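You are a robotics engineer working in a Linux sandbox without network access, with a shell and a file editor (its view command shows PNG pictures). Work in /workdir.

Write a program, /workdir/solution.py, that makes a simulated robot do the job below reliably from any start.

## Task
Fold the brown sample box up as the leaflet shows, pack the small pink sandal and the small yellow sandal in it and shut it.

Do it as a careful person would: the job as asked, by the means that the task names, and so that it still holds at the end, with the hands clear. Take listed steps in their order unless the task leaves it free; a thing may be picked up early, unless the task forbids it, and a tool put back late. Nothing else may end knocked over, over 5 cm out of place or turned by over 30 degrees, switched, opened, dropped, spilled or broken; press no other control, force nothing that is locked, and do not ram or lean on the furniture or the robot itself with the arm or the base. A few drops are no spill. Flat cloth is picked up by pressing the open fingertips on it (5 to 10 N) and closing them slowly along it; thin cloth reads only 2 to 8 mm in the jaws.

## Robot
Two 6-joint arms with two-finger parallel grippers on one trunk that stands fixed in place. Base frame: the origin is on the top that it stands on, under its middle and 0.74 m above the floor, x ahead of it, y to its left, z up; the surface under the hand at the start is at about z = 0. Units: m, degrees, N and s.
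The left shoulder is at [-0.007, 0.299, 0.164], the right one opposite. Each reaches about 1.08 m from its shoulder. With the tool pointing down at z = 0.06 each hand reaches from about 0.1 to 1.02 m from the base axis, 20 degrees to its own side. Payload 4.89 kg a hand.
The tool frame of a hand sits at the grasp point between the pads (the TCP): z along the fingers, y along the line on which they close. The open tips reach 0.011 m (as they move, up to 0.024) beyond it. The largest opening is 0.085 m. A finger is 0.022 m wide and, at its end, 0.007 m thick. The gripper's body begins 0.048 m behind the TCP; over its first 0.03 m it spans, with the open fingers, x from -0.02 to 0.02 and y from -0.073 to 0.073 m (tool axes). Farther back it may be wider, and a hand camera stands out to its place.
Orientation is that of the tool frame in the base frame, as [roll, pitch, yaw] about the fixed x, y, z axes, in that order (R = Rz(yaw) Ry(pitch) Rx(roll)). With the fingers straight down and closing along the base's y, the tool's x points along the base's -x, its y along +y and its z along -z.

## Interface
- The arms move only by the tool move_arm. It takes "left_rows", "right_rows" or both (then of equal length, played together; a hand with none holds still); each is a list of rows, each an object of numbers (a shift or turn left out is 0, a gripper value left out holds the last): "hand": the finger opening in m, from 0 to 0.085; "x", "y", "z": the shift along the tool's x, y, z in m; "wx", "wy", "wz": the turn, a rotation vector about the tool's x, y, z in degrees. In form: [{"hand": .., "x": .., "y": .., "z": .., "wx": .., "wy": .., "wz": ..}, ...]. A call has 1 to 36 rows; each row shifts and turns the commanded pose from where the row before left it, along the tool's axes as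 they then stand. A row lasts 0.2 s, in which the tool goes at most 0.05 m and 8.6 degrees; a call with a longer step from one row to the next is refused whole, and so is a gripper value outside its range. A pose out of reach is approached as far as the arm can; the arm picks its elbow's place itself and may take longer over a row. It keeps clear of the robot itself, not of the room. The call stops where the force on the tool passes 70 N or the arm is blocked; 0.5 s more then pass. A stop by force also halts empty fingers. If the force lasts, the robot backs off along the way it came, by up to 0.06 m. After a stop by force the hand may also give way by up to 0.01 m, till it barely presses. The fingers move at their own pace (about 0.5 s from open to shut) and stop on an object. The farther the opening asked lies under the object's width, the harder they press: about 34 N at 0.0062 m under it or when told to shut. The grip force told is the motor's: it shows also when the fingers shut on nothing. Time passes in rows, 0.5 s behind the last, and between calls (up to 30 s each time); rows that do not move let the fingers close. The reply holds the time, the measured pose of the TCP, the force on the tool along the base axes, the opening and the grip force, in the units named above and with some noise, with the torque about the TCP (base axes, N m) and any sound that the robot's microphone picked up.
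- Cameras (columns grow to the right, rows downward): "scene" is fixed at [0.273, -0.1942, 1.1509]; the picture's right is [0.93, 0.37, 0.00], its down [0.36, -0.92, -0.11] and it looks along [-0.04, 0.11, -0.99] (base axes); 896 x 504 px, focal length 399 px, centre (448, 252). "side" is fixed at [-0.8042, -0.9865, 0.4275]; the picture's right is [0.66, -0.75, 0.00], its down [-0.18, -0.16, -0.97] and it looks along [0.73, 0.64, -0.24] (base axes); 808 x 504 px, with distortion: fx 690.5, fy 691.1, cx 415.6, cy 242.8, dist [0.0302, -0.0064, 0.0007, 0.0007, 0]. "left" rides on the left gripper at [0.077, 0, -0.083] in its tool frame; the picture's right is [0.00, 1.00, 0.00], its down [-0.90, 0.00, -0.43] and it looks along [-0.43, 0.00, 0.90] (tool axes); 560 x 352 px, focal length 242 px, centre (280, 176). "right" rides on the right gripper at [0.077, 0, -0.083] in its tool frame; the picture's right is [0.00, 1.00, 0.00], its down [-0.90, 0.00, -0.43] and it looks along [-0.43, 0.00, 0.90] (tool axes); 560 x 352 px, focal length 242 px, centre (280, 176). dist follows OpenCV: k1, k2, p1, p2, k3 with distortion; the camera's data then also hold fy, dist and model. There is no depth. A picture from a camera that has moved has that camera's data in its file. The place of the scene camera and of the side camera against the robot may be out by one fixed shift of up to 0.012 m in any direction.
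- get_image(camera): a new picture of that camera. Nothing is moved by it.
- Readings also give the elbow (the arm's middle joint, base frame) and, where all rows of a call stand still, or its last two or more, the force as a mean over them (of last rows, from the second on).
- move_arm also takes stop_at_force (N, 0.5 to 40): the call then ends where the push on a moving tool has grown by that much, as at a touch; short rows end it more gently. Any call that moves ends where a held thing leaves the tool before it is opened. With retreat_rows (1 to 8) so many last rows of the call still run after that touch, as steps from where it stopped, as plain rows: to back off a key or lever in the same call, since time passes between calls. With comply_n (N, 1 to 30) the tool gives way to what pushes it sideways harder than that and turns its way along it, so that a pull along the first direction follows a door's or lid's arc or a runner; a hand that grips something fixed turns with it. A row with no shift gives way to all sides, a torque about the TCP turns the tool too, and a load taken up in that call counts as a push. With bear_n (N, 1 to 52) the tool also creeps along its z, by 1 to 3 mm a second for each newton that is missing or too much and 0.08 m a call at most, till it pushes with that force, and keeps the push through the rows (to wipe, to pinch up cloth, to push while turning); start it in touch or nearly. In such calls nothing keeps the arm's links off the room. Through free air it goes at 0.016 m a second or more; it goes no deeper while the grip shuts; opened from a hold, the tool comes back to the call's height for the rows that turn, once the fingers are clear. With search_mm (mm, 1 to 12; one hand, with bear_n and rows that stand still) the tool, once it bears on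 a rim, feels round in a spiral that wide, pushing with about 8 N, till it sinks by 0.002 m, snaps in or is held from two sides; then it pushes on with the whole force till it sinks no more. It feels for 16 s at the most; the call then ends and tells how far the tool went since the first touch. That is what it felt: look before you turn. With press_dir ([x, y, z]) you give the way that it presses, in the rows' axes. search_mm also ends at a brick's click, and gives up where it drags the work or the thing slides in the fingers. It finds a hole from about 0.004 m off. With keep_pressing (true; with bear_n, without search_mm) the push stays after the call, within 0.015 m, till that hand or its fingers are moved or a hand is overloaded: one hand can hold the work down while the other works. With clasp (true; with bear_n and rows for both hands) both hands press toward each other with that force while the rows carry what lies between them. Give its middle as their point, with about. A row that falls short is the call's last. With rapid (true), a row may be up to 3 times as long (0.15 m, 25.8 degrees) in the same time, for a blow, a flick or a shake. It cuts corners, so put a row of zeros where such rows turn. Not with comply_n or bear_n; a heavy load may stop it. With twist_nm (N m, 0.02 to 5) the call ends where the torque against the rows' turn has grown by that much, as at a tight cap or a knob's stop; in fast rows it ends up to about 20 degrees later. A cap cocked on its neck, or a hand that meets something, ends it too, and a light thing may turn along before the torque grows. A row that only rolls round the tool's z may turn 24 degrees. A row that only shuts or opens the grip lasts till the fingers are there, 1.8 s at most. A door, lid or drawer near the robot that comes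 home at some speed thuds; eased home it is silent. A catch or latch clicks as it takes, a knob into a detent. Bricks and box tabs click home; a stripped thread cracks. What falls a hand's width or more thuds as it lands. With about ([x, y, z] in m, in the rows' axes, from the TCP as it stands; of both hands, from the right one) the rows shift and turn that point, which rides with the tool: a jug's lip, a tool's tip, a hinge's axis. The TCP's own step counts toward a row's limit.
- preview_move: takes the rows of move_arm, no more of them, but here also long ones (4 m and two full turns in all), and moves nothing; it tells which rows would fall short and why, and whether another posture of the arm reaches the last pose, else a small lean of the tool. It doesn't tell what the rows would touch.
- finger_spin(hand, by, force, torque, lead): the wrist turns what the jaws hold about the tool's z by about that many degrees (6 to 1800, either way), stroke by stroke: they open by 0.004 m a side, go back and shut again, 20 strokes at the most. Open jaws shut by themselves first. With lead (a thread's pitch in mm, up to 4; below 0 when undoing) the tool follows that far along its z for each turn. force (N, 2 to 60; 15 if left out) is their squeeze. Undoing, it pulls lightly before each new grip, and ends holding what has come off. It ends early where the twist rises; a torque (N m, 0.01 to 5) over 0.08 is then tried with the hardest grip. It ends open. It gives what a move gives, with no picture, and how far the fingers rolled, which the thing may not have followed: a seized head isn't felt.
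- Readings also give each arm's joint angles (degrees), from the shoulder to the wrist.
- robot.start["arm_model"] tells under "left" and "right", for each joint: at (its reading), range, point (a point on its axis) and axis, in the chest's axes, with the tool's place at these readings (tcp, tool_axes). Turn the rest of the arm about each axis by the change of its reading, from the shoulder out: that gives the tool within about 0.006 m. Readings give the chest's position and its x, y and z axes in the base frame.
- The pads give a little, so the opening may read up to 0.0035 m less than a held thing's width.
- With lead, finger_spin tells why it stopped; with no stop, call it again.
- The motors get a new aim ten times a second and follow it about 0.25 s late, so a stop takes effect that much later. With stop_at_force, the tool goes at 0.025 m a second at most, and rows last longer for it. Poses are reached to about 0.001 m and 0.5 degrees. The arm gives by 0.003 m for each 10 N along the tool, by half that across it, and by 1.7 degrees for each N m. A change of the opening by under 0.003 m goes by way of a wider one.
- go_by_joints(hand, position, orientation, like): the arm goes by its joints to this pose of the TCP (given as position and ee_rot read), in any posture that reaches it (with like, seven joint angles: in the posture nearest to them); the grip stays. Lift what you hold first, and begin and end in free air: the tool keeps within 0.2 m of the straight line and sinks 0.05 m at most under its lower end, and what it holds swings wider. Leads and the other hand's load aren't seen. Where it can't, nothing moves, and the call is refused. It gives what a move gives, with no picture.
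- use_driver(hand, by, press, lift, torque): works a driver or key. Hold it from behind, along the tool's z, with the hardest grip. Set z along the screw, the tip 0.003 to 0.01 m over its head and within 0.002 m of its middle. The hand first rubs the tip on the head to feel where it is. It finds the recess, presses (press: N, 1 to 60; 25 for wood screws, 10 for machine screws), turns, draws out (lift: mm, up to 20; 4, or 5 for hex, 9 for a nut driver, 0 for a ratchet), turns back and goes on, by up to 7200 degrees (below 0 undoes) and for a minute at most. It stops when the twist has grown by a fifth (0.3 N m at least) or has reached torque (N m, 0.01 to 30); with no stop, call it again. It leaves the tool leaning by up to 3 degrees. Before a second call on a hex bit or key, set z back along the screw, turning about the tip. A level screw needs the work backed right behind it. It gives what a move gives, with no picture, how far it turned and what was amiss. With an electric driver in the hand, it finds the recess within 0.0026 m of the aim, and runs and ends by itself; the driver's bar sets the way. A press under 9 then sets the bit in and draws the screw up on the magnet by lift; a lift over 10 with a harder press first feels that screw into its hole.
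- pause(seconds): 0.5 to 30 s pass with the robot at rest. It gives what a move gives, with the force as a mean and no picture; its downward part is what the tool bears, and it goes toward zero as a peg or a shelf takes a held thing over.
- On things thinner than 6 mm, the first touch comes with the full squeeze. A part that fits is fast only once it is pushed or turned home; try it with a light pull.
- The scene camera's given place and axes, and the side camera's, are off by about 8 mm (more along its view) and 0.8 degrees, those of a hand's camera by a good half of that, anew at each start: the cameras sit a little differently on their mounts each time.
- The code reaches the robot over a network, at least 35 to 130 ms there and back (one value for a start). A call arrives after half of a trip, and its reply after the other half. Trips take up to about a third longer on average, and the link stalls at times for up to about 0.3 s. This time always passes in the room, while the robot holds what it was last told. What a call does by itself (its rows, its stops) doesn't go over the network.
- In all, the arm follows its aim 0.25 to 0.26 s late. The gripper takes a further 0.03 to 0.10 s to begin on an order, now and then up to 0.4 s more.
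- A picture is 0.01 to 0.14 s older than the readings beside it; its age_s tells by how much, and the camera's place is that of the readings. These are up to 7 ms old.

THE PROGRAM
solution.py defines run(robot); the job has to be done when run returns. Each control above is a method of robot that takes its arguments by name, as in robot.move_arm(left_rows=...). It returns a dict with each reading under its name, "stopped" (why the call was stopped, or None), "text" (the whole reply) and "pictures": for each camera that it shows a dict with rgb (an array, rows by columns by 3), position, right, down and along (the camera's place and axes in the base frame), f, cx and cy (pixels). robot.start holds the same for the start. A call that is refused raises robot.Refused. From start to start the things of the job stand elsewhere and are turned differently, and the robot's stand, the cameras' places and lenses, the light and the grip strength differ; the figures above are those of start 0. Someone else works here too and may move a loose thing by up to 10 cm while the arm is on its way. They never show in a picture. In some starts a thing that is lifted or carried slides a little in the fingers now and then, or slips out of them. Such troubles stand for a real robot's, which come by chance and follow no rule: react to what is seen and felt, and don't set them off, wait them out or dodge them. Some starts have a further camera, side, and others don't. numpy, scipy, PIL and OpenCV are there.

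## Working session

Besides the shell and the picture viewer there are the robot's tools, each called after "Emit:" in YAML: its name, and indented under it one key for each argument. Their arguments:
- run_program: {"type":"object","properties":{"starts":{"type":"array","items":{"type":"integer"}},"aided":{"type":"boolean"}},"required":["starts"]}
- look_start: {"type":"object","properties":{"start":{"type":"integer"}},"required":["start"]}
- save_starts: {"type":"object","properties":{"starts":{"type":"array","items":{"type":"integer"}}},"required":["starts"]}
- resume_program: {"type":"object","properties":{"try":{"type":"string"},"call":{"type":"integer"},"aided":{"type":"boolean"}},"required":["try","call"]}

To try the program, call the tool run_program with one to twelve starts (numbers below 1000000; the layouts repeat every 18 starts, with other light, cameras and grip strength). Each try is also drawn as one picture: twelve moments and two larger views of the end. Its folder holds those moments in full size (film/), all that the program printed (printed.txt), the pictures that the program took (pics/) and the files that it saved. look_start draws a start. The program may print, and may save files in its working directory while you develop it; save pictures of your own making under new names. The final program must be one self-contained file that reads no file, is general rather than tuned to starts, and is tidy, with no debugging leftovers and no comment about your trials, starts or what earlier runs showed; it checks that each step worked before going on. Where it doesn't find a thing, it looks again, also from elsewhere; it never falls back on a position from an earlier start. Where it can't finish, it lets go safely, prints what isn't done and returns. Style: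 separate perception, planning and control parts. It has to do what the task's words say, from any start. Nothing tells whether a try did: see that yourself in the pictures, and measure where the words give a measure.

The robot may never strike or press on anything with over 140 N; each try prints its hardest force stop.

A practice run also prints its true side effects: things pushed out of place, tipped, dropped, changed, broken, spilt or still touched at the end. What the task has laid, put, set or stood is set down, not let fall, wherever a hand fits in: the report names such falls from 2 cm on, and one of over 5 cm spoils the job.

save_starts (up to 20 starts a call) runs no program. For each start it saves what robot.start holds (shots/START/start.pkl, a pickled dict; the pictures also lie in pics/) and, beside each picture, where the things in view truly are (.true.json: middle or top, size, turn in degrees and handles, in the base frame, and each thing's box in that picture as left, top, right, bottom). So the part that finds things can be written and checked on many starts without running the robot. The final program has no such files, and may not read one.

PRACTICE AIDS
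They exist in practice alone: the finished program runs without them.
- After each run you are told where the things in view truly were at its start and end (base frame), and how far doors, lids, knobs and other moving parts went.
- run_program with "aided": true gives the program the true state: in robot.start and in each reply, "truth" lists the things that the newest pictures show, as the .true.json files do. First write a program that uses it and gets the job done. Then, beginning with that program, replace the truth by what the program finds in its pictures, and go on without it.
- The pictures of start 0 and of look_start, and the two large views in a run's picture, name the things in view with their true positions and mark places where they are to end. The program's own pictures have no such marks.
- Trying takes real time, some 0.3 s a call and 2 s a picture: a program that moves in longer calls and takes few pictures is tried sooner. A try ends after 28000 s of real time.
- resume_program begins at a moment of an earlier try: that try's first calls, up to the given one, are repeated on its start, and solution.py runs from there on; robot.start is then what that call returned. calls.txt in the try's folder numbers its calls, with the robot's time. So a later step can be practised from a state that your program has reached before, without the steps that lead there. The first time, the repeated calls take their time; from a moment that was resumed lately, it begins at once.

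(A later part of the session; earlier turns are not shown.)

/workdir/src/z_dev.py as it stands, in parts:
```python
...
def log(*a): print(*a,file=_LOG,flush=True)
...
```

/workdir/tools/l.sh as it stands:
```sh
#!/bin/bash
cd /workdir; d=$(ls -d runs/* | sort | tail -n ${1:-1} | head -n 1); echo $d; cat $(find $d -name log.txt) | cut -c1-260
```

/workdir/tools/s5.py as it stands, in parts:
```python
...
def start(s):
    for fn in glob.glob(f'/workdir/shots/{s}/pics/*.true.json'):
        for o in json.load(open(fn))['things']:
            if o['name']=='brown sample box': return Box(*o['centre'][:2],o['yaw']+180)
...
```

```bash
cd /workdir && tools/l.sh
```

```text
runs/062_start0
SEE #240 [ 0.19 -0.13  0.  ] 36.0 t 0 bw=36 fw=90 iw=98 lbe=94 lfe=90 llw=90 ls=90 lf=70 rbe=87 rs=89 wt=81
hold #245 l aim [98. 81. 77.] err [ 1.6 -2.4  9. ] F [-0.9  0.8 23.5] w 0.0 box [0. 0. 2.] 0  fw=90 iw=98 lbe=94 lfe=90 llw=90 ls=90 lf=70 rlw=93 wt=81
push #247 r aim [  25. -276.  128.] err [0.6 2.6 1.7] F [-0.1  0.2 -0.4] w 0.0 box [0. 0. 2.] 0  bw=41 fw=90 iw=98 lbe=94 lfe=90 llw=90 ls=90 lf=71 rlw=93 wt=81
push #248 r aim [  25. -199.  190.] err [ 0.9  3.  -1.8] F [-0.1  0.3  0.4] w 0.0 box [0. 0. 2.] 0  bw=62 fw=90 iw=98 lbe=94 lfe=90 llw=90 ls=90 lid=2 lf=71 rlw=93 wt=81
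push #249 r aim [  25. -112.  211.] err [-1.2  3.1 -2.5] F [-0.6  0.2 -0.1] w 0.0 box [-1.  1.  2.] 0  bw=85 fw=90 iw=98 lbe=94 lfe=90 llw=90 ls=90 lid=5 lf=71 rbe=89 rlw=93 wt=81
push #250 r aim [ 25. -55. 191.] err [-2.4  1.5  0.7] F [ 1.1 -1.3  1.1] w 0.0 box [-1.  1.  2.] 0  bw=90 fw=90 iw=98 lbe=94 lfe=90 llw=90 ls=90 lid=23 lf=71 rbe=90 rlw=93 wt=81
push #251 r aim [ 25. -29. 158.] err [-2.6 -1.5 -1. ] F [ 0.5 -0.4  0.4] w 0.0 box [-1.  1.  2.] 0  bw=90 fw=90 iw=98 lbe=94 lfe=90 llw=90 ls=90 lid=42 lf=71 rbe=90 rlw=93 wt=81
open #252 r aim [ 25. -57. 123.] err [-2.2  1.5 -0.5] F [ 0.2 -0.6  1.2] w 84.9 box [-1.  1.  2.] 0  bw=90 fw=90 iw=98 lbe=94 lfe=90 llw=90 ls=90 lid=43 lf=71 rbe=90 rlw=93 wt=81
straddle #253 r aim [ 25. -60.  75.] err [-0.8  1.9  0.4] F [-0.3 -1.8  0.5] w 84.9 box [-1.  1.  2.] 0  bw=90 fw=90 iw=98 lbe=94 lfe=90 llw=90 ls=90 lid=65 lf=71 rbe=90 rlw=93 wt=81
before #256 l aim [ 25. 136.  89.] err [ 1.   1.2 -0.4] F [-0.   0.6  0.1] w 0.0 box [-1.  2.  2.] 0  bw=90 fw=90 iw=98 lbe=94 lfe=90 llw=90 ls=90 lid=65 lf=68 rbe=90 rlw=93 wt=81
shove #257 l aim [ 25. 120.  89.] err [ 0.9  1.4 -0.2] F [-0.4  0.4 -0.4] w 0.0 box [-1.  2.  2.] 0  bw=90 fw=90 iw=98 lbe=94 lfe=90 llw=90 ls=90 lid=65 lf=68 rbe=90 rlw=93 wt=81
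shove #258 l aim [ 25. 103.  89.] err [ 0.1  0.3 -0.3] F [0.8 1.4 0.2] w 0.0 box [-1.  2.  2.] 0  bw=90 fw=90 iw=98 lbe=94 lfe=90 llw=90 ls=90 lid=65 lf=81 rbe=90 rlw=93 wt=81
shove #259 l aim [25. 90. 89.] err [0.2 1.4 0.7] F [-1.1  0.4  0.1] w 0.0 box [-1.  2.  2.] 0  bw=90 fw=90 iw=98 lbe=94 lfe=90 llw=90 ls=90 lid=65 lf=99 rbe=90 rlw=93 wt=81
in #260 r aim [ 25. -60.  67.] err [-3.7  1.8  0.8] F [ 0.8 -0.7  3. ] w 84.9 box [-2.  0.  2.] 0  bw=90 fw=90 iw=98 lbe=94 lfe=90 llw=90 ls=90 lid=72 lf=100 rbe=90 rlw=93 wt=81
in #261 r aim [ 25. -60.  59.] err [-3.6  1.1  1.1] F [-0.6 -1.5  1.4] w 84.9 box [-2.  0.  2.] 0  bw=88 fw=90 iw=98 lbe=94 lfe=90 llw=90 ls=90 lid=79 lf=96 rbe=90 rlw=93 wt=81
alone #262 r aim [ 25. -60.  59.] err [-3.7  1.2  1.1] F [ 0.  -2.   2.3] w 84.9 box [-3.  1.  2.] 0  bw=88 fw=90 iw=98 lbe=94 lfe=90 llw=90 ls=90 lid=79 lf=96 rbe=90 rlw=93 wt=81
home #263 r aim [ 25. -60.  52.] err [-2.5  0.7 -0.5] F [ 0.6 -0.8  2.5] w 84.9 box [-2.  0.  2.] 0  bw=88 fw=90 iw=98 lbe=90 lfe=90 llw=90 ls=90 lid=87 lf=92 rbe=89 rlw=93 wt=81
home #264 r aim [ 25. -60.  46.] err [-3.2  0.9 -0.3] F [ 0.4 -0.3  2.4] w 84.9 box [-3.  1.  2.] 0  bw=88 fw=90 iw=98 lbe=90 lfe=90 llw=90 ls=90 lid=91 lf=88 rbe=90 rlw=93 wt=81
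home #265 r aim [ 25. -60.  42.] err [-2.5  1.  -0.4] F [-0.5  1.1  2.3] w 84.9 box [-2.  0.  2.] 0  bw=88 fw=90 iw=98 lbe=90 lfe=90 llw=90 ls=90 lid=94 lf=86 rbe=90 rlw=93 wt=81
free #266 r aim [ 25. -66. 146.] err [ 0.4  1.9 -2.5] F [1.1 0.1 0.1] w 84.9 box [-2.  0.  2.] 0  bw=88 fw=90 iw=98 lbe=90 lfe=90 llw=90 ls=90 lid=94 lf=86 rbe=90 rlw=93 wt=81
later #267 r aim [ 25. -66. 146.] err [ 0.4  1.9 -2.5] F [1.1 0.1 0.1] w 84.9 box [-2.  0.  2.] 0  bw=88 fw=90 iw=98 lbe=90 lfe=90 llw=90 ls=90 lid=94 lf=86 rbe=90 rlw=93 wt=81
SEE #267 [ 0.188 -0.131  0.   ] 36.0 t 599.4 bw=88 fw=90 iw=98 lbe=90 lfe=90 llw=90 ls=90 lid=94 lf=86 rbe=90 rlw=93 wt=81
```

```bash
cd /workdir && cat tools/mont.py; python3 tools/mont.py v/m1.png 3 0.6 shots/{0,1,2,3,4,5,6,7,8}/pics/000_scene.png; python3 tools/mont.py v/m2.png 3 0.6 shots/{9,10,11,12,13,14,15,16,17}/pics/000_scene.png; python3 tools/mont.py v/m3.png 3 1 runs/003_start0/pics/{005_right,007_right,009_right,011_right,015_left,018_left,020_left,022_left,000_right}.png; cat runs/003_start0/pics/005_right.json
```

```text
import sys,cv2,numpy as np
# mont.py out cols scale files...   (file suffix :r rotates by 180)
out,cols,sc=sys.argv[1],int(sys.argv[2]),float(sys.argv[3])
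ims=[]
for f in sys.argv[4:]:
    r=f.endswith(':r'); f=f[:-2] if r else f
    im=cv2.imread(f)
    if r: im=im[::-1,::-1].copy()
    im=cv2.resize(im,None,fx=sc,fy=sc,interpolation=cv2.INTER_CUBIC if sc>1 else cv2.INTER_AREA)
    cv2.putText(im,f.split('/')[-1][:-4],(5,18),0,0.6,(0,0,255),2)
    ims.append(im)
H=max(i.shape[0] for i in ims);W=max(i.shape[1] for i in ims)
ims=[cv2.copyMakeBorder(i,0,H-i.shape[0],0,W-i.shape[1],0) for i in ims]
while len(ims)%cols: ims.append(np.zeros_like(ims[0]))
cv2.imwrite(out,np.vstack([np.hstack(ims[i:i+cols]) for i in range(0,len(ims),cols)]),[cv2.IMWRITE_JPEG_QUALITY,90])
{"position": [0.4976, -0.2307, 0.3472], "right": [-0.0017, 1.0, -0.002], "down": [0.7122, 0.0025, 0.7019], "along": [0.7019, -0.0002, -0.7122], "f": 242.0, "cx": 280.0, "cy": 176.0, "age_s": 0.029}
```

View /workdir/v/m1.png

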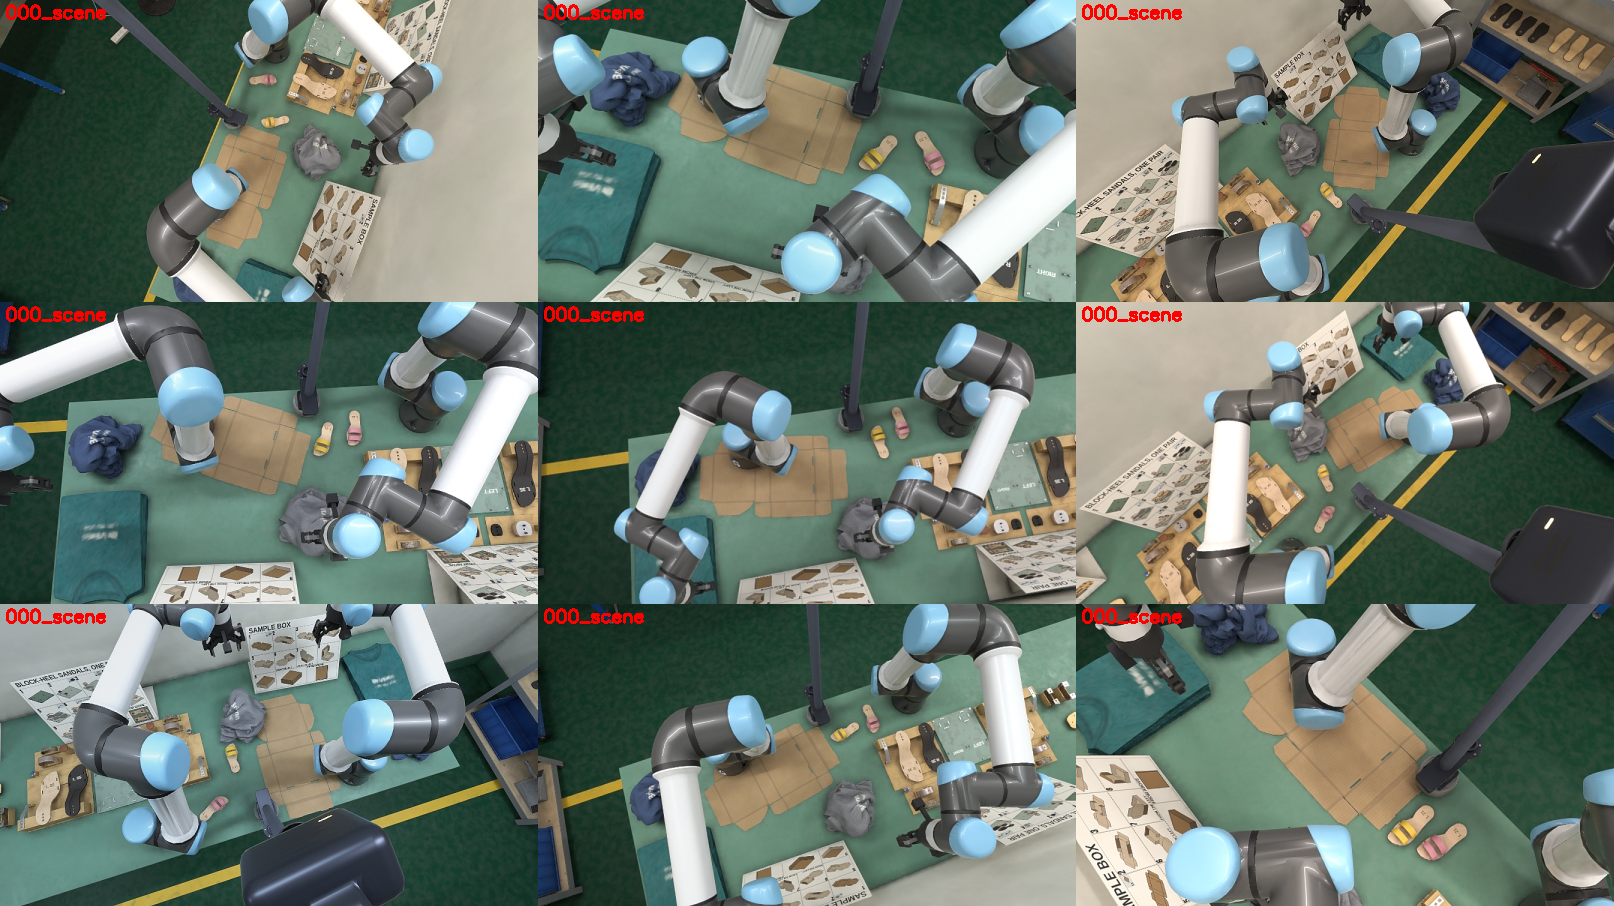

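View /workdir/v/m2.png

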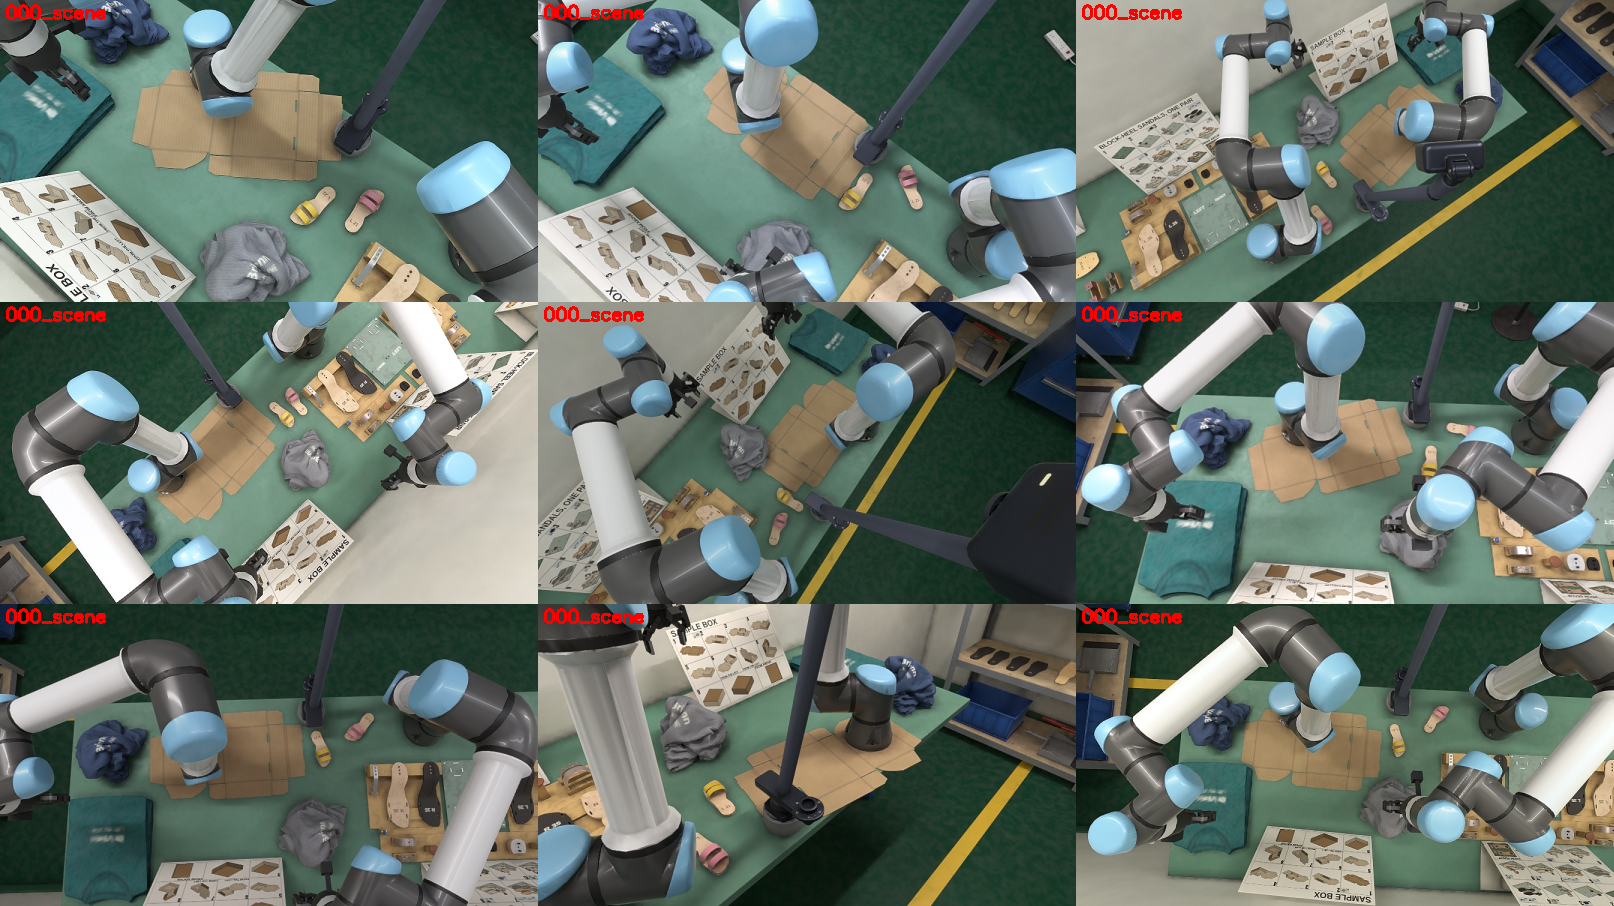

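View /workdir/v/m3.png

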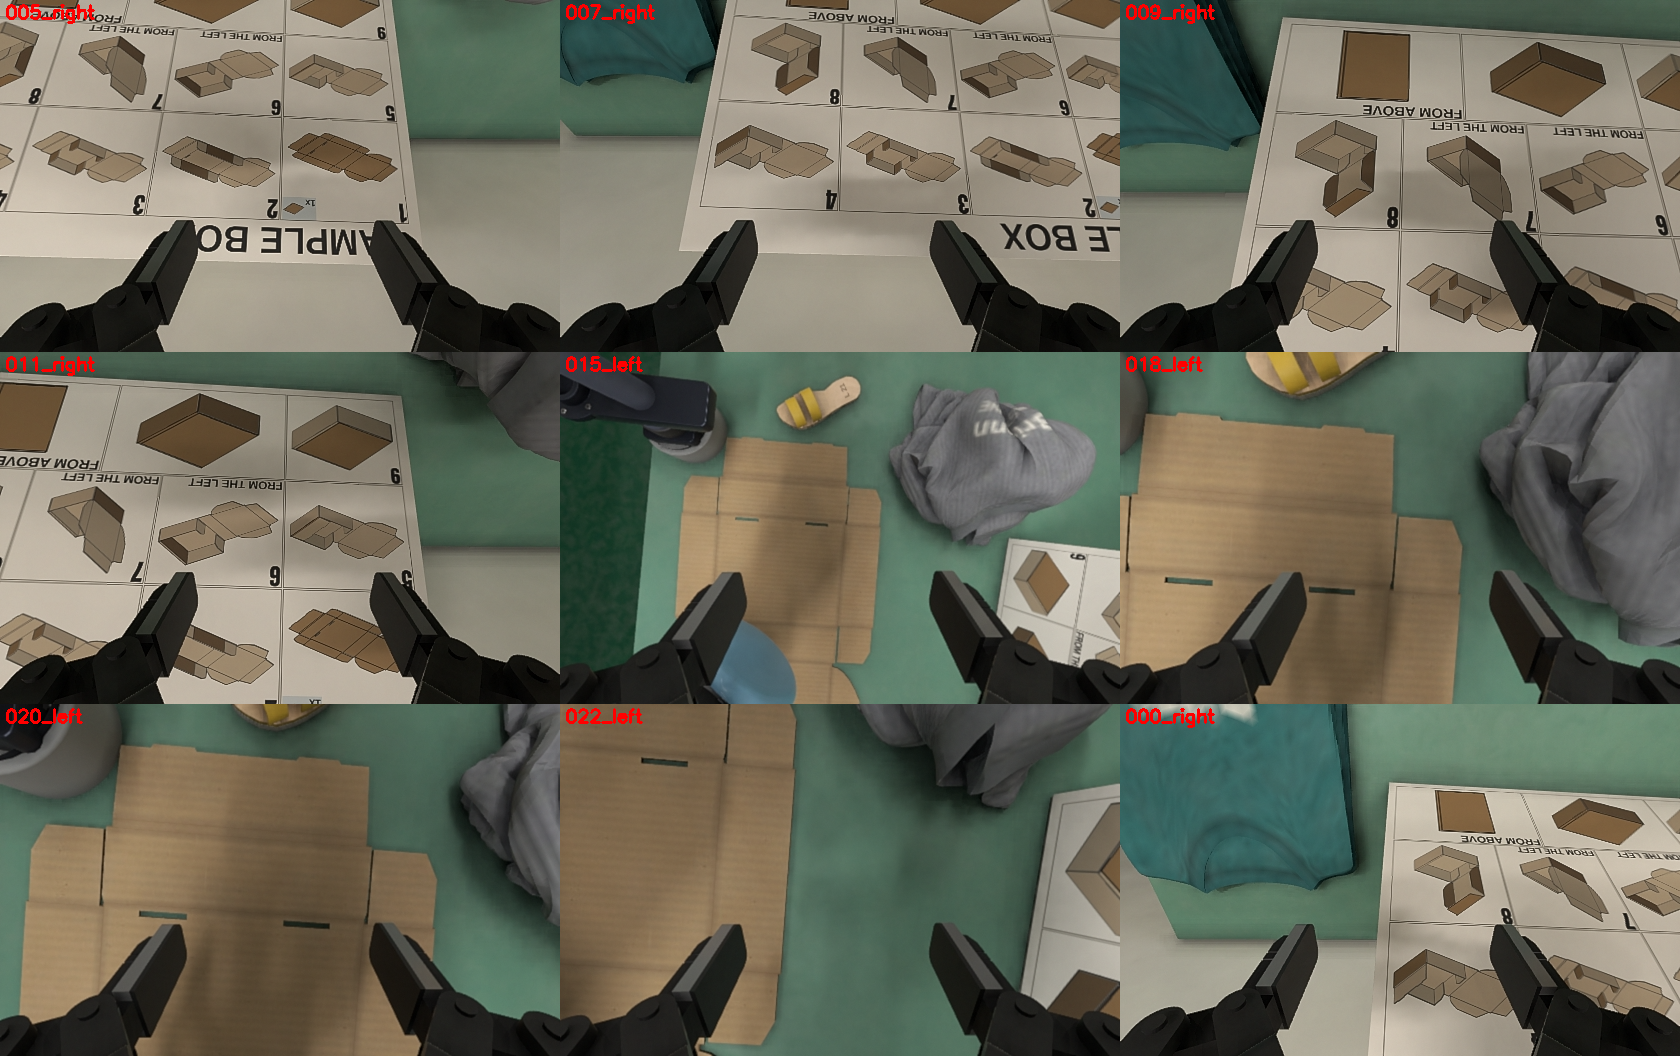

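```bash
cd /workdir && python3 - <<'E'
import json,glob,cv2,numpy as np,pickle
T={}
for s in range(18):
    for f in glob.glob(f'shots/{s}/pics/*scene*.true.json'):
        j=json.load(open(f))
        for t in (j if isinstance(j,list) else j.get('things',j)):
            if ('box' in t['name'] or 'small' in t['name']) and s==9: print({k:v for k,v in t.items() if k not in('box',)})
st=pickle.load(open('shots/0/start.pkl','rb')); print(st['pictures']['scene'].keys())
H=np.zeros((3*200,6*200,3),np.uint8)
for s in range(18):
    im=cv2.GaussianBlur(cv2.imread(f'shots/{s}/pics/000_scene.png').astype(np.float32),(0,0),1)+4
    a=np.log(im[...,2]/im[...,1]).ravel(); b=np.log(im[...,0]/im[...,1]).ravel(); ok=im[...,1].ravel()>40
    h,_,_=np.histogram2d(b[ok],a[ok],200,[[-1,1],[-1,1]])
    g=(np.log1p(h)*28).clip(0,255).astype(np.uint8); g=cv2.applyColorMap(g,cv2.COLORMAP_INFERNO); g[100,::4]=255; g[::4,100]=255; g[0]=g[:,0]=128
    H[s//6*200:s//6*200+200,s%6*200:s%6*200+200]=g
cv2.imwrite('v/h.png',H)
E
python3 - <<'E'
import cv2
a=cv2.imread('/workdir/runs/003_start0/pics/015_left.png')[10:90,200:320]
b=cv2.imread('/workdir/shots/9/pics/000_scene.png')[290:400,470:650]
c=cv2.imread('/workdir/shots/16/pics/000_scene.png')[280:450,250:360]
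import numpy as np
a=cv2.resize(a,None,fx=5,fy=5,interpolation=cv2.INTER_CUBIC);b=cv2.resize(b,None,fx=3.6364,fy=3.6364,interpolation=cv2.INTER_CUBIC)[:400];c=cv2.resize(c,None,fx=2.353,fy=2.353,interpolation=cv2.INTER_CUBIC)[:400]
cv2.imwrite('/workdir/v/s.png',np.hstack([a,b,c]))
E
```

```text
{'name': 'brown sample box', 'centre': [0.098, -0.214, 0.002], 'size': [0.203, 0.173, 0.003], 'yaw': -147.0, 'tilt': 0, 'foot_top_z': [0.0, 0.003]}
{'name': 'small pink sandal', 'centre': [0.143, 0.131, 0.015], 'size': [0.136, 0.053, 0.03], 'yaw': 178.0, 'tilt': 0, 'foot_top_z': [0.0, 0.03]}
{'name': 'brown sample box inside', 'top': [0.099, -0.215, 0.003], 'size': [0.176, 0.136], 'yaw': -147.0}
{'name': 'small yellow sandal', 'centre': [0.21, 0.025, 0.015], 'size': [0.136, 0.053, 0.03], 'yaw': -12.0, 'tilt': 0, 'foot_top_z': [0.0, 0.03]}
{'name': 'brown sample box lid flap', 'centre': [0.28, -0.492, 0.002], 'handles': [[0.289, -0.507, 0.002]], 'moves': 'turns', 'axis': [-0.84, -0.55, 0.0], 'pivot': [0.266, -0.472, 0.002], 'now': 0.0, 'shut_open': [90.0, 0.0]}
{'name': 'brown sample box left lid wing', 'centre': [0.324, -0.341, 0.002], 'handles': [[0.348, -0.342, 0.002]], 'moves': 'turns', 'axis': [0.55, -0.84, 0.0], 'pivot': [0.303, -0.35, 0.002], 'now': 0.0, 'shut_open': [90.0, 0.0]}
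{'name': 'brown sample box lid', 'centre': [0.222, -0.403, 0.002], 'moves': 'turns', 'axis': [-0.84, -0.55, 0.0], 'pivot': [0.177, -0.335, 0.002], 'now': 0.0, 'shut_open': [90.0, 0.0]}
{'name': 'box leaflet', 'centre': [0.61, -0.319, 0.133], 'size': [0.42, 0.193, 0.265], 'yaw': -93.0, 'tilt': 0, 'foot_top_z': [0.0, 0.265]}
{'name': 'brown sample box right lid wing', 'centre': [0.123, -0.472, 0.002], 'handles': [[0.115, -0.494, 0.002]], 'moves': 'turns', 'axis': [-0.55, 0.84, 0.0], 'pivot': [0.141, -0.456, 0.002], 'now': 0.0, 'shut_open': [90.0, 0.0]}
{'name': 'brown sample box left back ear', 'centre': [0.269, -0.237, 0.002], 'handles': [[0.272, -0.262, 0.002]], 'moves': 'turns', 'axis': [-0.84, -0.55, 0.0], 'pivot': [0.253, -0.212, 0.002], 'now': 0.0, 'shut_open': [90.0, 0.0]}
dict_keys(['position', 'right', 'down', 'along', 'f', 'cx', 'cy', 'age_s', 'rgb'])
```

View /workdir/v/h.png

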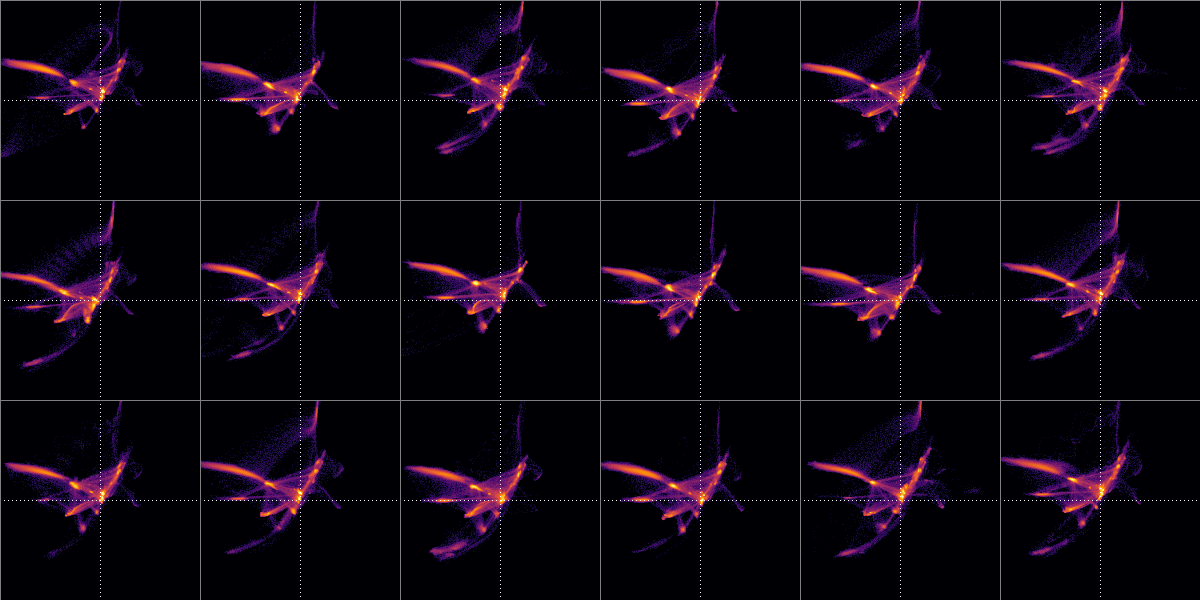

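View /workdir/v/s.png

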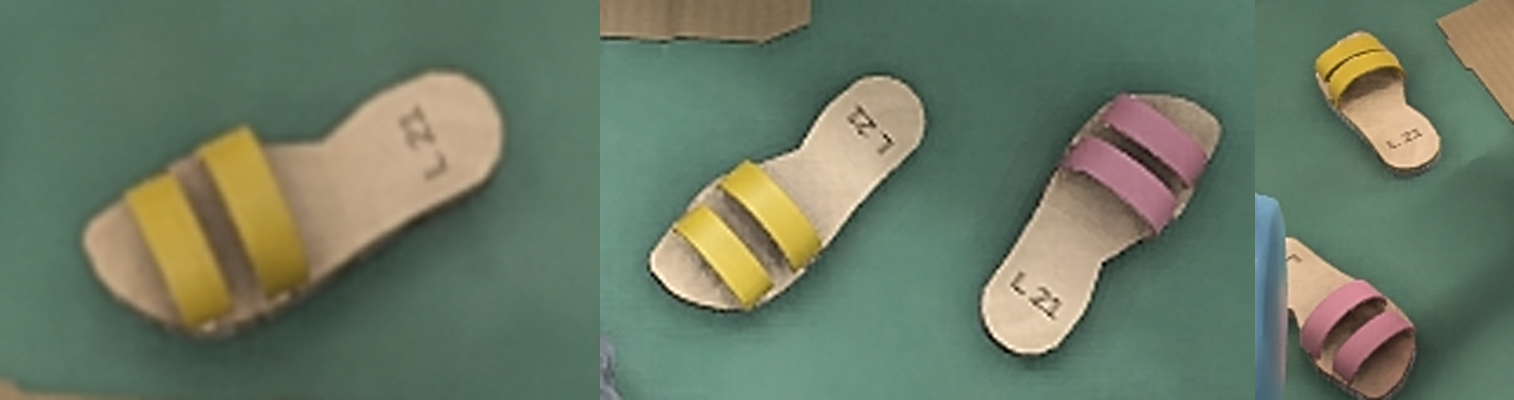

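```bash
cd /workdir && python3 - <<'E'
import pickle,numpy as np
for s in range(18):
    st=pickle.load(open(f'shots/{s}/start.pkl','rb')); o=[]
    for k,p in st['pictures'].items():
        if k=='side': continue
        o.append((k,p['rgb'].shape[:2],p['f'],p.get('fy'),p.get('model'),p.get('dist')))
    P=st['pictures']['left']
    from scipy.spatial.transform import Rotation
    R=Rotation.from_euler('xyz',st['left_ee_rot'],degrees=True).as_matrix()
    print(s,o,(R.T@(np.array(P['position'])-st['left_position'])).round(3),(R.T@P['along']).round(2),np.round(st['pictures']['scene']['position'],2),st['left_position'],st['right_position'])
E
cat tools/env.py; cat tools/s18.py
```

```text
0 [('scene', (504, 896), 398.8, None, None, None), ('right', (352, 560), 242.0, None, None, None), ('left', (352, 560), 242.0, None, None, None)] [ 0.077 -0.    -0.083] [-0.43 -0.    0.9 ] [ 0.27 -0.19  1.15] [0.5609, -0.011, 0.3214] [0.5606, -0.5218, 0.2374]
1 [('scene', (504, 896), 626.3, None, None, None), ('right', (352, 560), 242.0, None, None, None), ('left', (352, 560), 242.0, None, None, None)] [ 0.076 -0.    -0.083] [-0.43  0.    0.9 ] [ 0.47 -0.04  1.06] [0.4721, -0.0479, 0.2835] [0.3834, -0.5275, 0.3293]
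2 [('scene', (504, 896), 380.2, None, None, None), ('right', (352, 560), 242.0, None, None, None), ('left', (352, 560), 242.0, None, None, None)] [ 0.077 -0.    -0.083] [-0.43  0.    0.9 ] [-0.03  0.13  1.07] [0.4747, -0.0001, 0.3008] [0.5855, -0.5419, 0.3032]
3 [('scene', (504, 896), 542.9, None, None, None), ('right', (352, 560), 242.0, None, None, None), ('left', (352, 560), 242.0, None, None, None)] [ 0.077  0.    -0.083] [-0.43 -0.    0.9 ] [ 0.45 -0.17  1.15] [0.4746, -0.0168, 0.2851] [0.3069, -0.7793, 0.3005]
4 [('scene', (504, 896), 644.6, None, None, None), ('right', (352, 560), 242.0, None, None, None), ('left', (352, 560), 242.0, None, None, None)] [ 0.077 -0.    -0.083] [-0.43 -0.    0.9 ] [ 0.54 -0.24  1.45] [0.4735, -0.034, 0.2801] [0.5395, -0.5964, 0.2523]
5 [('scene', (504, 896), 364.1, None, None, None), ('right', (352, 560), 242.0, None, None, None), ('left', (352, 560), 242.0, None, None, None)] [ 0.077  0.    -0.083] [-0.43  0.    0.9 ] [0.04 0.09 1.07] [0.3867, -0.0403, 0.342] [0.4023, -0.4989, 0.2717]
6 [('scene', (504, 896), 414.7, None, None, None), ('right', (352, 560), 242.0, None, None, None), ('left', (352, 560), 242.0, None, None, None)] [ 0.076 -0.    -0.082] [-0.43 -0.    0.9 ] [-0.1   0.04  1.06] [0.5607, -0.0155, 0.324] [0.5149, -0.4061, 0.3094]
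7 [('scene', (504, 896), 454.7, None, None, None), ('right', (352, 560), 242.0, None, None, None), ('left', (352, 560), 242.0, None, None, None)] [ 0.077 -0.    -0.083] [-0.43 -0.    0.9 ] [ 0.41 -0.21  1.16] [0.5538, 0.0893, 0.3316] [0.6493, -0.3511, 0.3157]
8 [('scene', (504, 896), 675.4, None, None, None), ('right', (352, 560), 242.0, None, None, None), ('left', (352, 560), 242.0, None, None, None)] [ 0.077 -0.    -0.083] [-0.43  0.    0.9 ] [0.4  0.09 1.01] [0.4727, -0.0443, 0.2954] [0.3725, -0.467, 0.3216]
9 [('scene', (504, 896), 692.4, None, None, None), ('right', (352, 560), 242.0, None, None, None), ('left', (352, 560), 242.0, None, None, None)] [ 0.077 -0.    -0.083] [-0.43 -0.    0.9 ] [0.46 0.05 1.06] [0.6554, 0.0244, 0.234] [0.3778, -0.49, 0.3341]
10 [('scene', (504, 896), 600.2, None, None, None), ('right', (352, 560), 242.0, None, None, None), ('left', (352, 560), 242.0, None, None, None)] [ 0.077  0.    -0.083] [-0.43  0.    0.9 ] [ 0.31 -0.01  1.1 ] [0.4743, -0.0175, 0.2715] [0.4575, -0.5581, 0.3031]
11 [('scene', (504, 896), 535.7, None, None, None), ('right', (352, 560), 242.0, None, None, None), ('left', (352, 560), 242.0, None, None, None)] [ 0.077 -0.    -0.083] [-0.43 -0.    0.9 ] [-0.17  0.22  1.39] [0.5609, -0.0057, 0.3303] [0.3828, -0.5204, 0.2747]
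12 [('scene', (504, 896), 426.5, None, None, None), ('right', (352, 560), 242.0, None, None, None), ('left', (352, 560), 242.0, None, None, None)] [ 0.077  0.    -0.083] [-0.43 -0.    0.9 ] [ 0.36 -0.11  1.1 ] [0.6363, 0.1889, 0.2541] [0.5, -0.3365, 0.3347]
13 [('scene', (504, 896), 393.8, None, None, None), ('right', (352, 560), 242.0, None, None, None), ('left', (352, 560), 242.0, None, None, None)] [ 0.077 -0.    -0.083] [-0.43  0.    0.9 ] [0.03 0.09 1.02] [0.561, 0.0066, 0.3284] [0.4968, -0.4163, 0.33]
14 [('scene', (504, 896), 539.1, None, None, None), ('right', (352, 560), 242.0, None, None, None), ('left', (352, 560), 242.0, None, None, None)] [ 0.077 -0.    -0.083] [-0.43  0.    0.9 ] [ 0.57 -0.23  1.07] [0.4664, -0.0891, 0.3278] [0.4453, -0.6593, 0.2485]
15 [('scene', (504, 896), 532.0, None, None, None), ('right', (352, 560), 242.0, None, None, None), ('left', (352, 560), 242.0, None, None, None)] [ 0.077  0.    -0.083] [-0.43  0.    0.9 ] [ 0.32 -0.16  1.18] [0.5596, -0.0381, 0.3182] [0.3019, -0.7749, 0.2672]
16 [('scene', (504, 896), 593.4, None, None, None), ('right', (352, 560), 242.0, None, None, None), ('left', (352, 560), 242.0, None, None, None)] [ 0.077 -0.    -0.083] [-0.43  0.    0.9 ] [-0.43  0.38  0.69] [0.474, -0.0249, 0.3013] [0.4687, -0.644, 0.3415]
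17 [('scene', (504, 896), 453.9, None, None, None), ('right', (352, 560), 242.0, None, None, None), ('left', (352, 560), 242.0, None, None, None)] [ 0.077 -0.    -0.083] [-0.43  0.    0.9 ] [ 0.31 -0.21  1.13] [0.3877, -0.0239, 0.3381] [0.4402, -0.6201, 0.337]
import glob,json,time
exec(''.join(open(f).read() for f in sorted(glob.glob('/workdir/src/[a-i]_*.py'))))
def start_truth(s):
    T={}
    for f in glob.glob(f'/workdir/shots/{s}/pics/*.true.json'):
        for o in json.load(open(f))['things']: T[o['name']]=o
    return T
def start_box(s):
    b=start_truth(s)['brown sample box']; return Box(*b['centre'][:2],b['yaw']+180)
def pmap(f,xs):
    from multiprocessing import Pool
    with Pool(2) as p: return p.map(f,xs,1)
import os; os.environ['OPENBLAS_NUM_THREADS']='1'
exec(open('/workdir/tools/env.py').read())
f=lambda b:'%3.0f%s'%(b[0]*1000,b[1][0][0]) if b[1] else '  - '
ALL={('side',1),('side',-1),'front'}|{('ear',s,e) for s in (1,-1) for e in (1,-1)}
def clear(B,wl,wr,fl):
    P=lambda ps:np.array([B.at(*p)[:2] for p in ps])
    seg=lambda a,b:[(a[0]+(b[0]-a[0])*t,a[1]+(b[1]-a[1])*t) for t in np.linspace(0,1,8)]
    hi=seg((-.103,.088),(.103,.088))+seg((.103,.088),(.103,-.09))+seg((-.103,.088),(-.103,-.09))
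    lo=seg((.1,-.09),(.1,-.31))+seg((-.1,-.09),(-.1,-.31))
    if wl: lo+=seg((.147,-.2),(.147,-.28))
    if wr: lo+=seg((-.147,-.2),(-.147,-.28))
    if fl: lo+=seg((.08,-.357),(-.08,-.357))
    A=P(hi+lo); d=lambda c,Q:np.linalg.norm(Q-c,axis=1).min()
    return d((0.43,-0.019),A)-0.125,d((0,0),P(hi))-0.06,d((0.06,-0.42),A)-0.095,0.5-A[:,0].max(),A[:,1].min()+0.52
def job(a):
    B=Box(*a); room=Room()
    c=clear(B,0,1,0)
    if min(c)<0: return
    room.walls=standing_parts(B,ALL|{('wing',1),'flap'})
    r=plan_pair(room,wing_strokes(B,-1,174))
    if r[0]>0.0:
        room.walls=standing_parts(B,ALL)
        return a,[round(x*1000) for x in c],'R',f(r),'| flat clr %d'%(min(clear(B,1,1,1))*1000),'L',f(plan_pair(room,wing_strokes(B,1,174))),'flap',f(plan_pair(room,flap_strokes(B,174)))
if __name__=='__main__':
  for r in pmap(job,[(x/1000,y/1000,az) for az in range(-20,110,10) for x in range(100,300,25) for y in range(-275,60,25)]):
    if r: print(*r)
```

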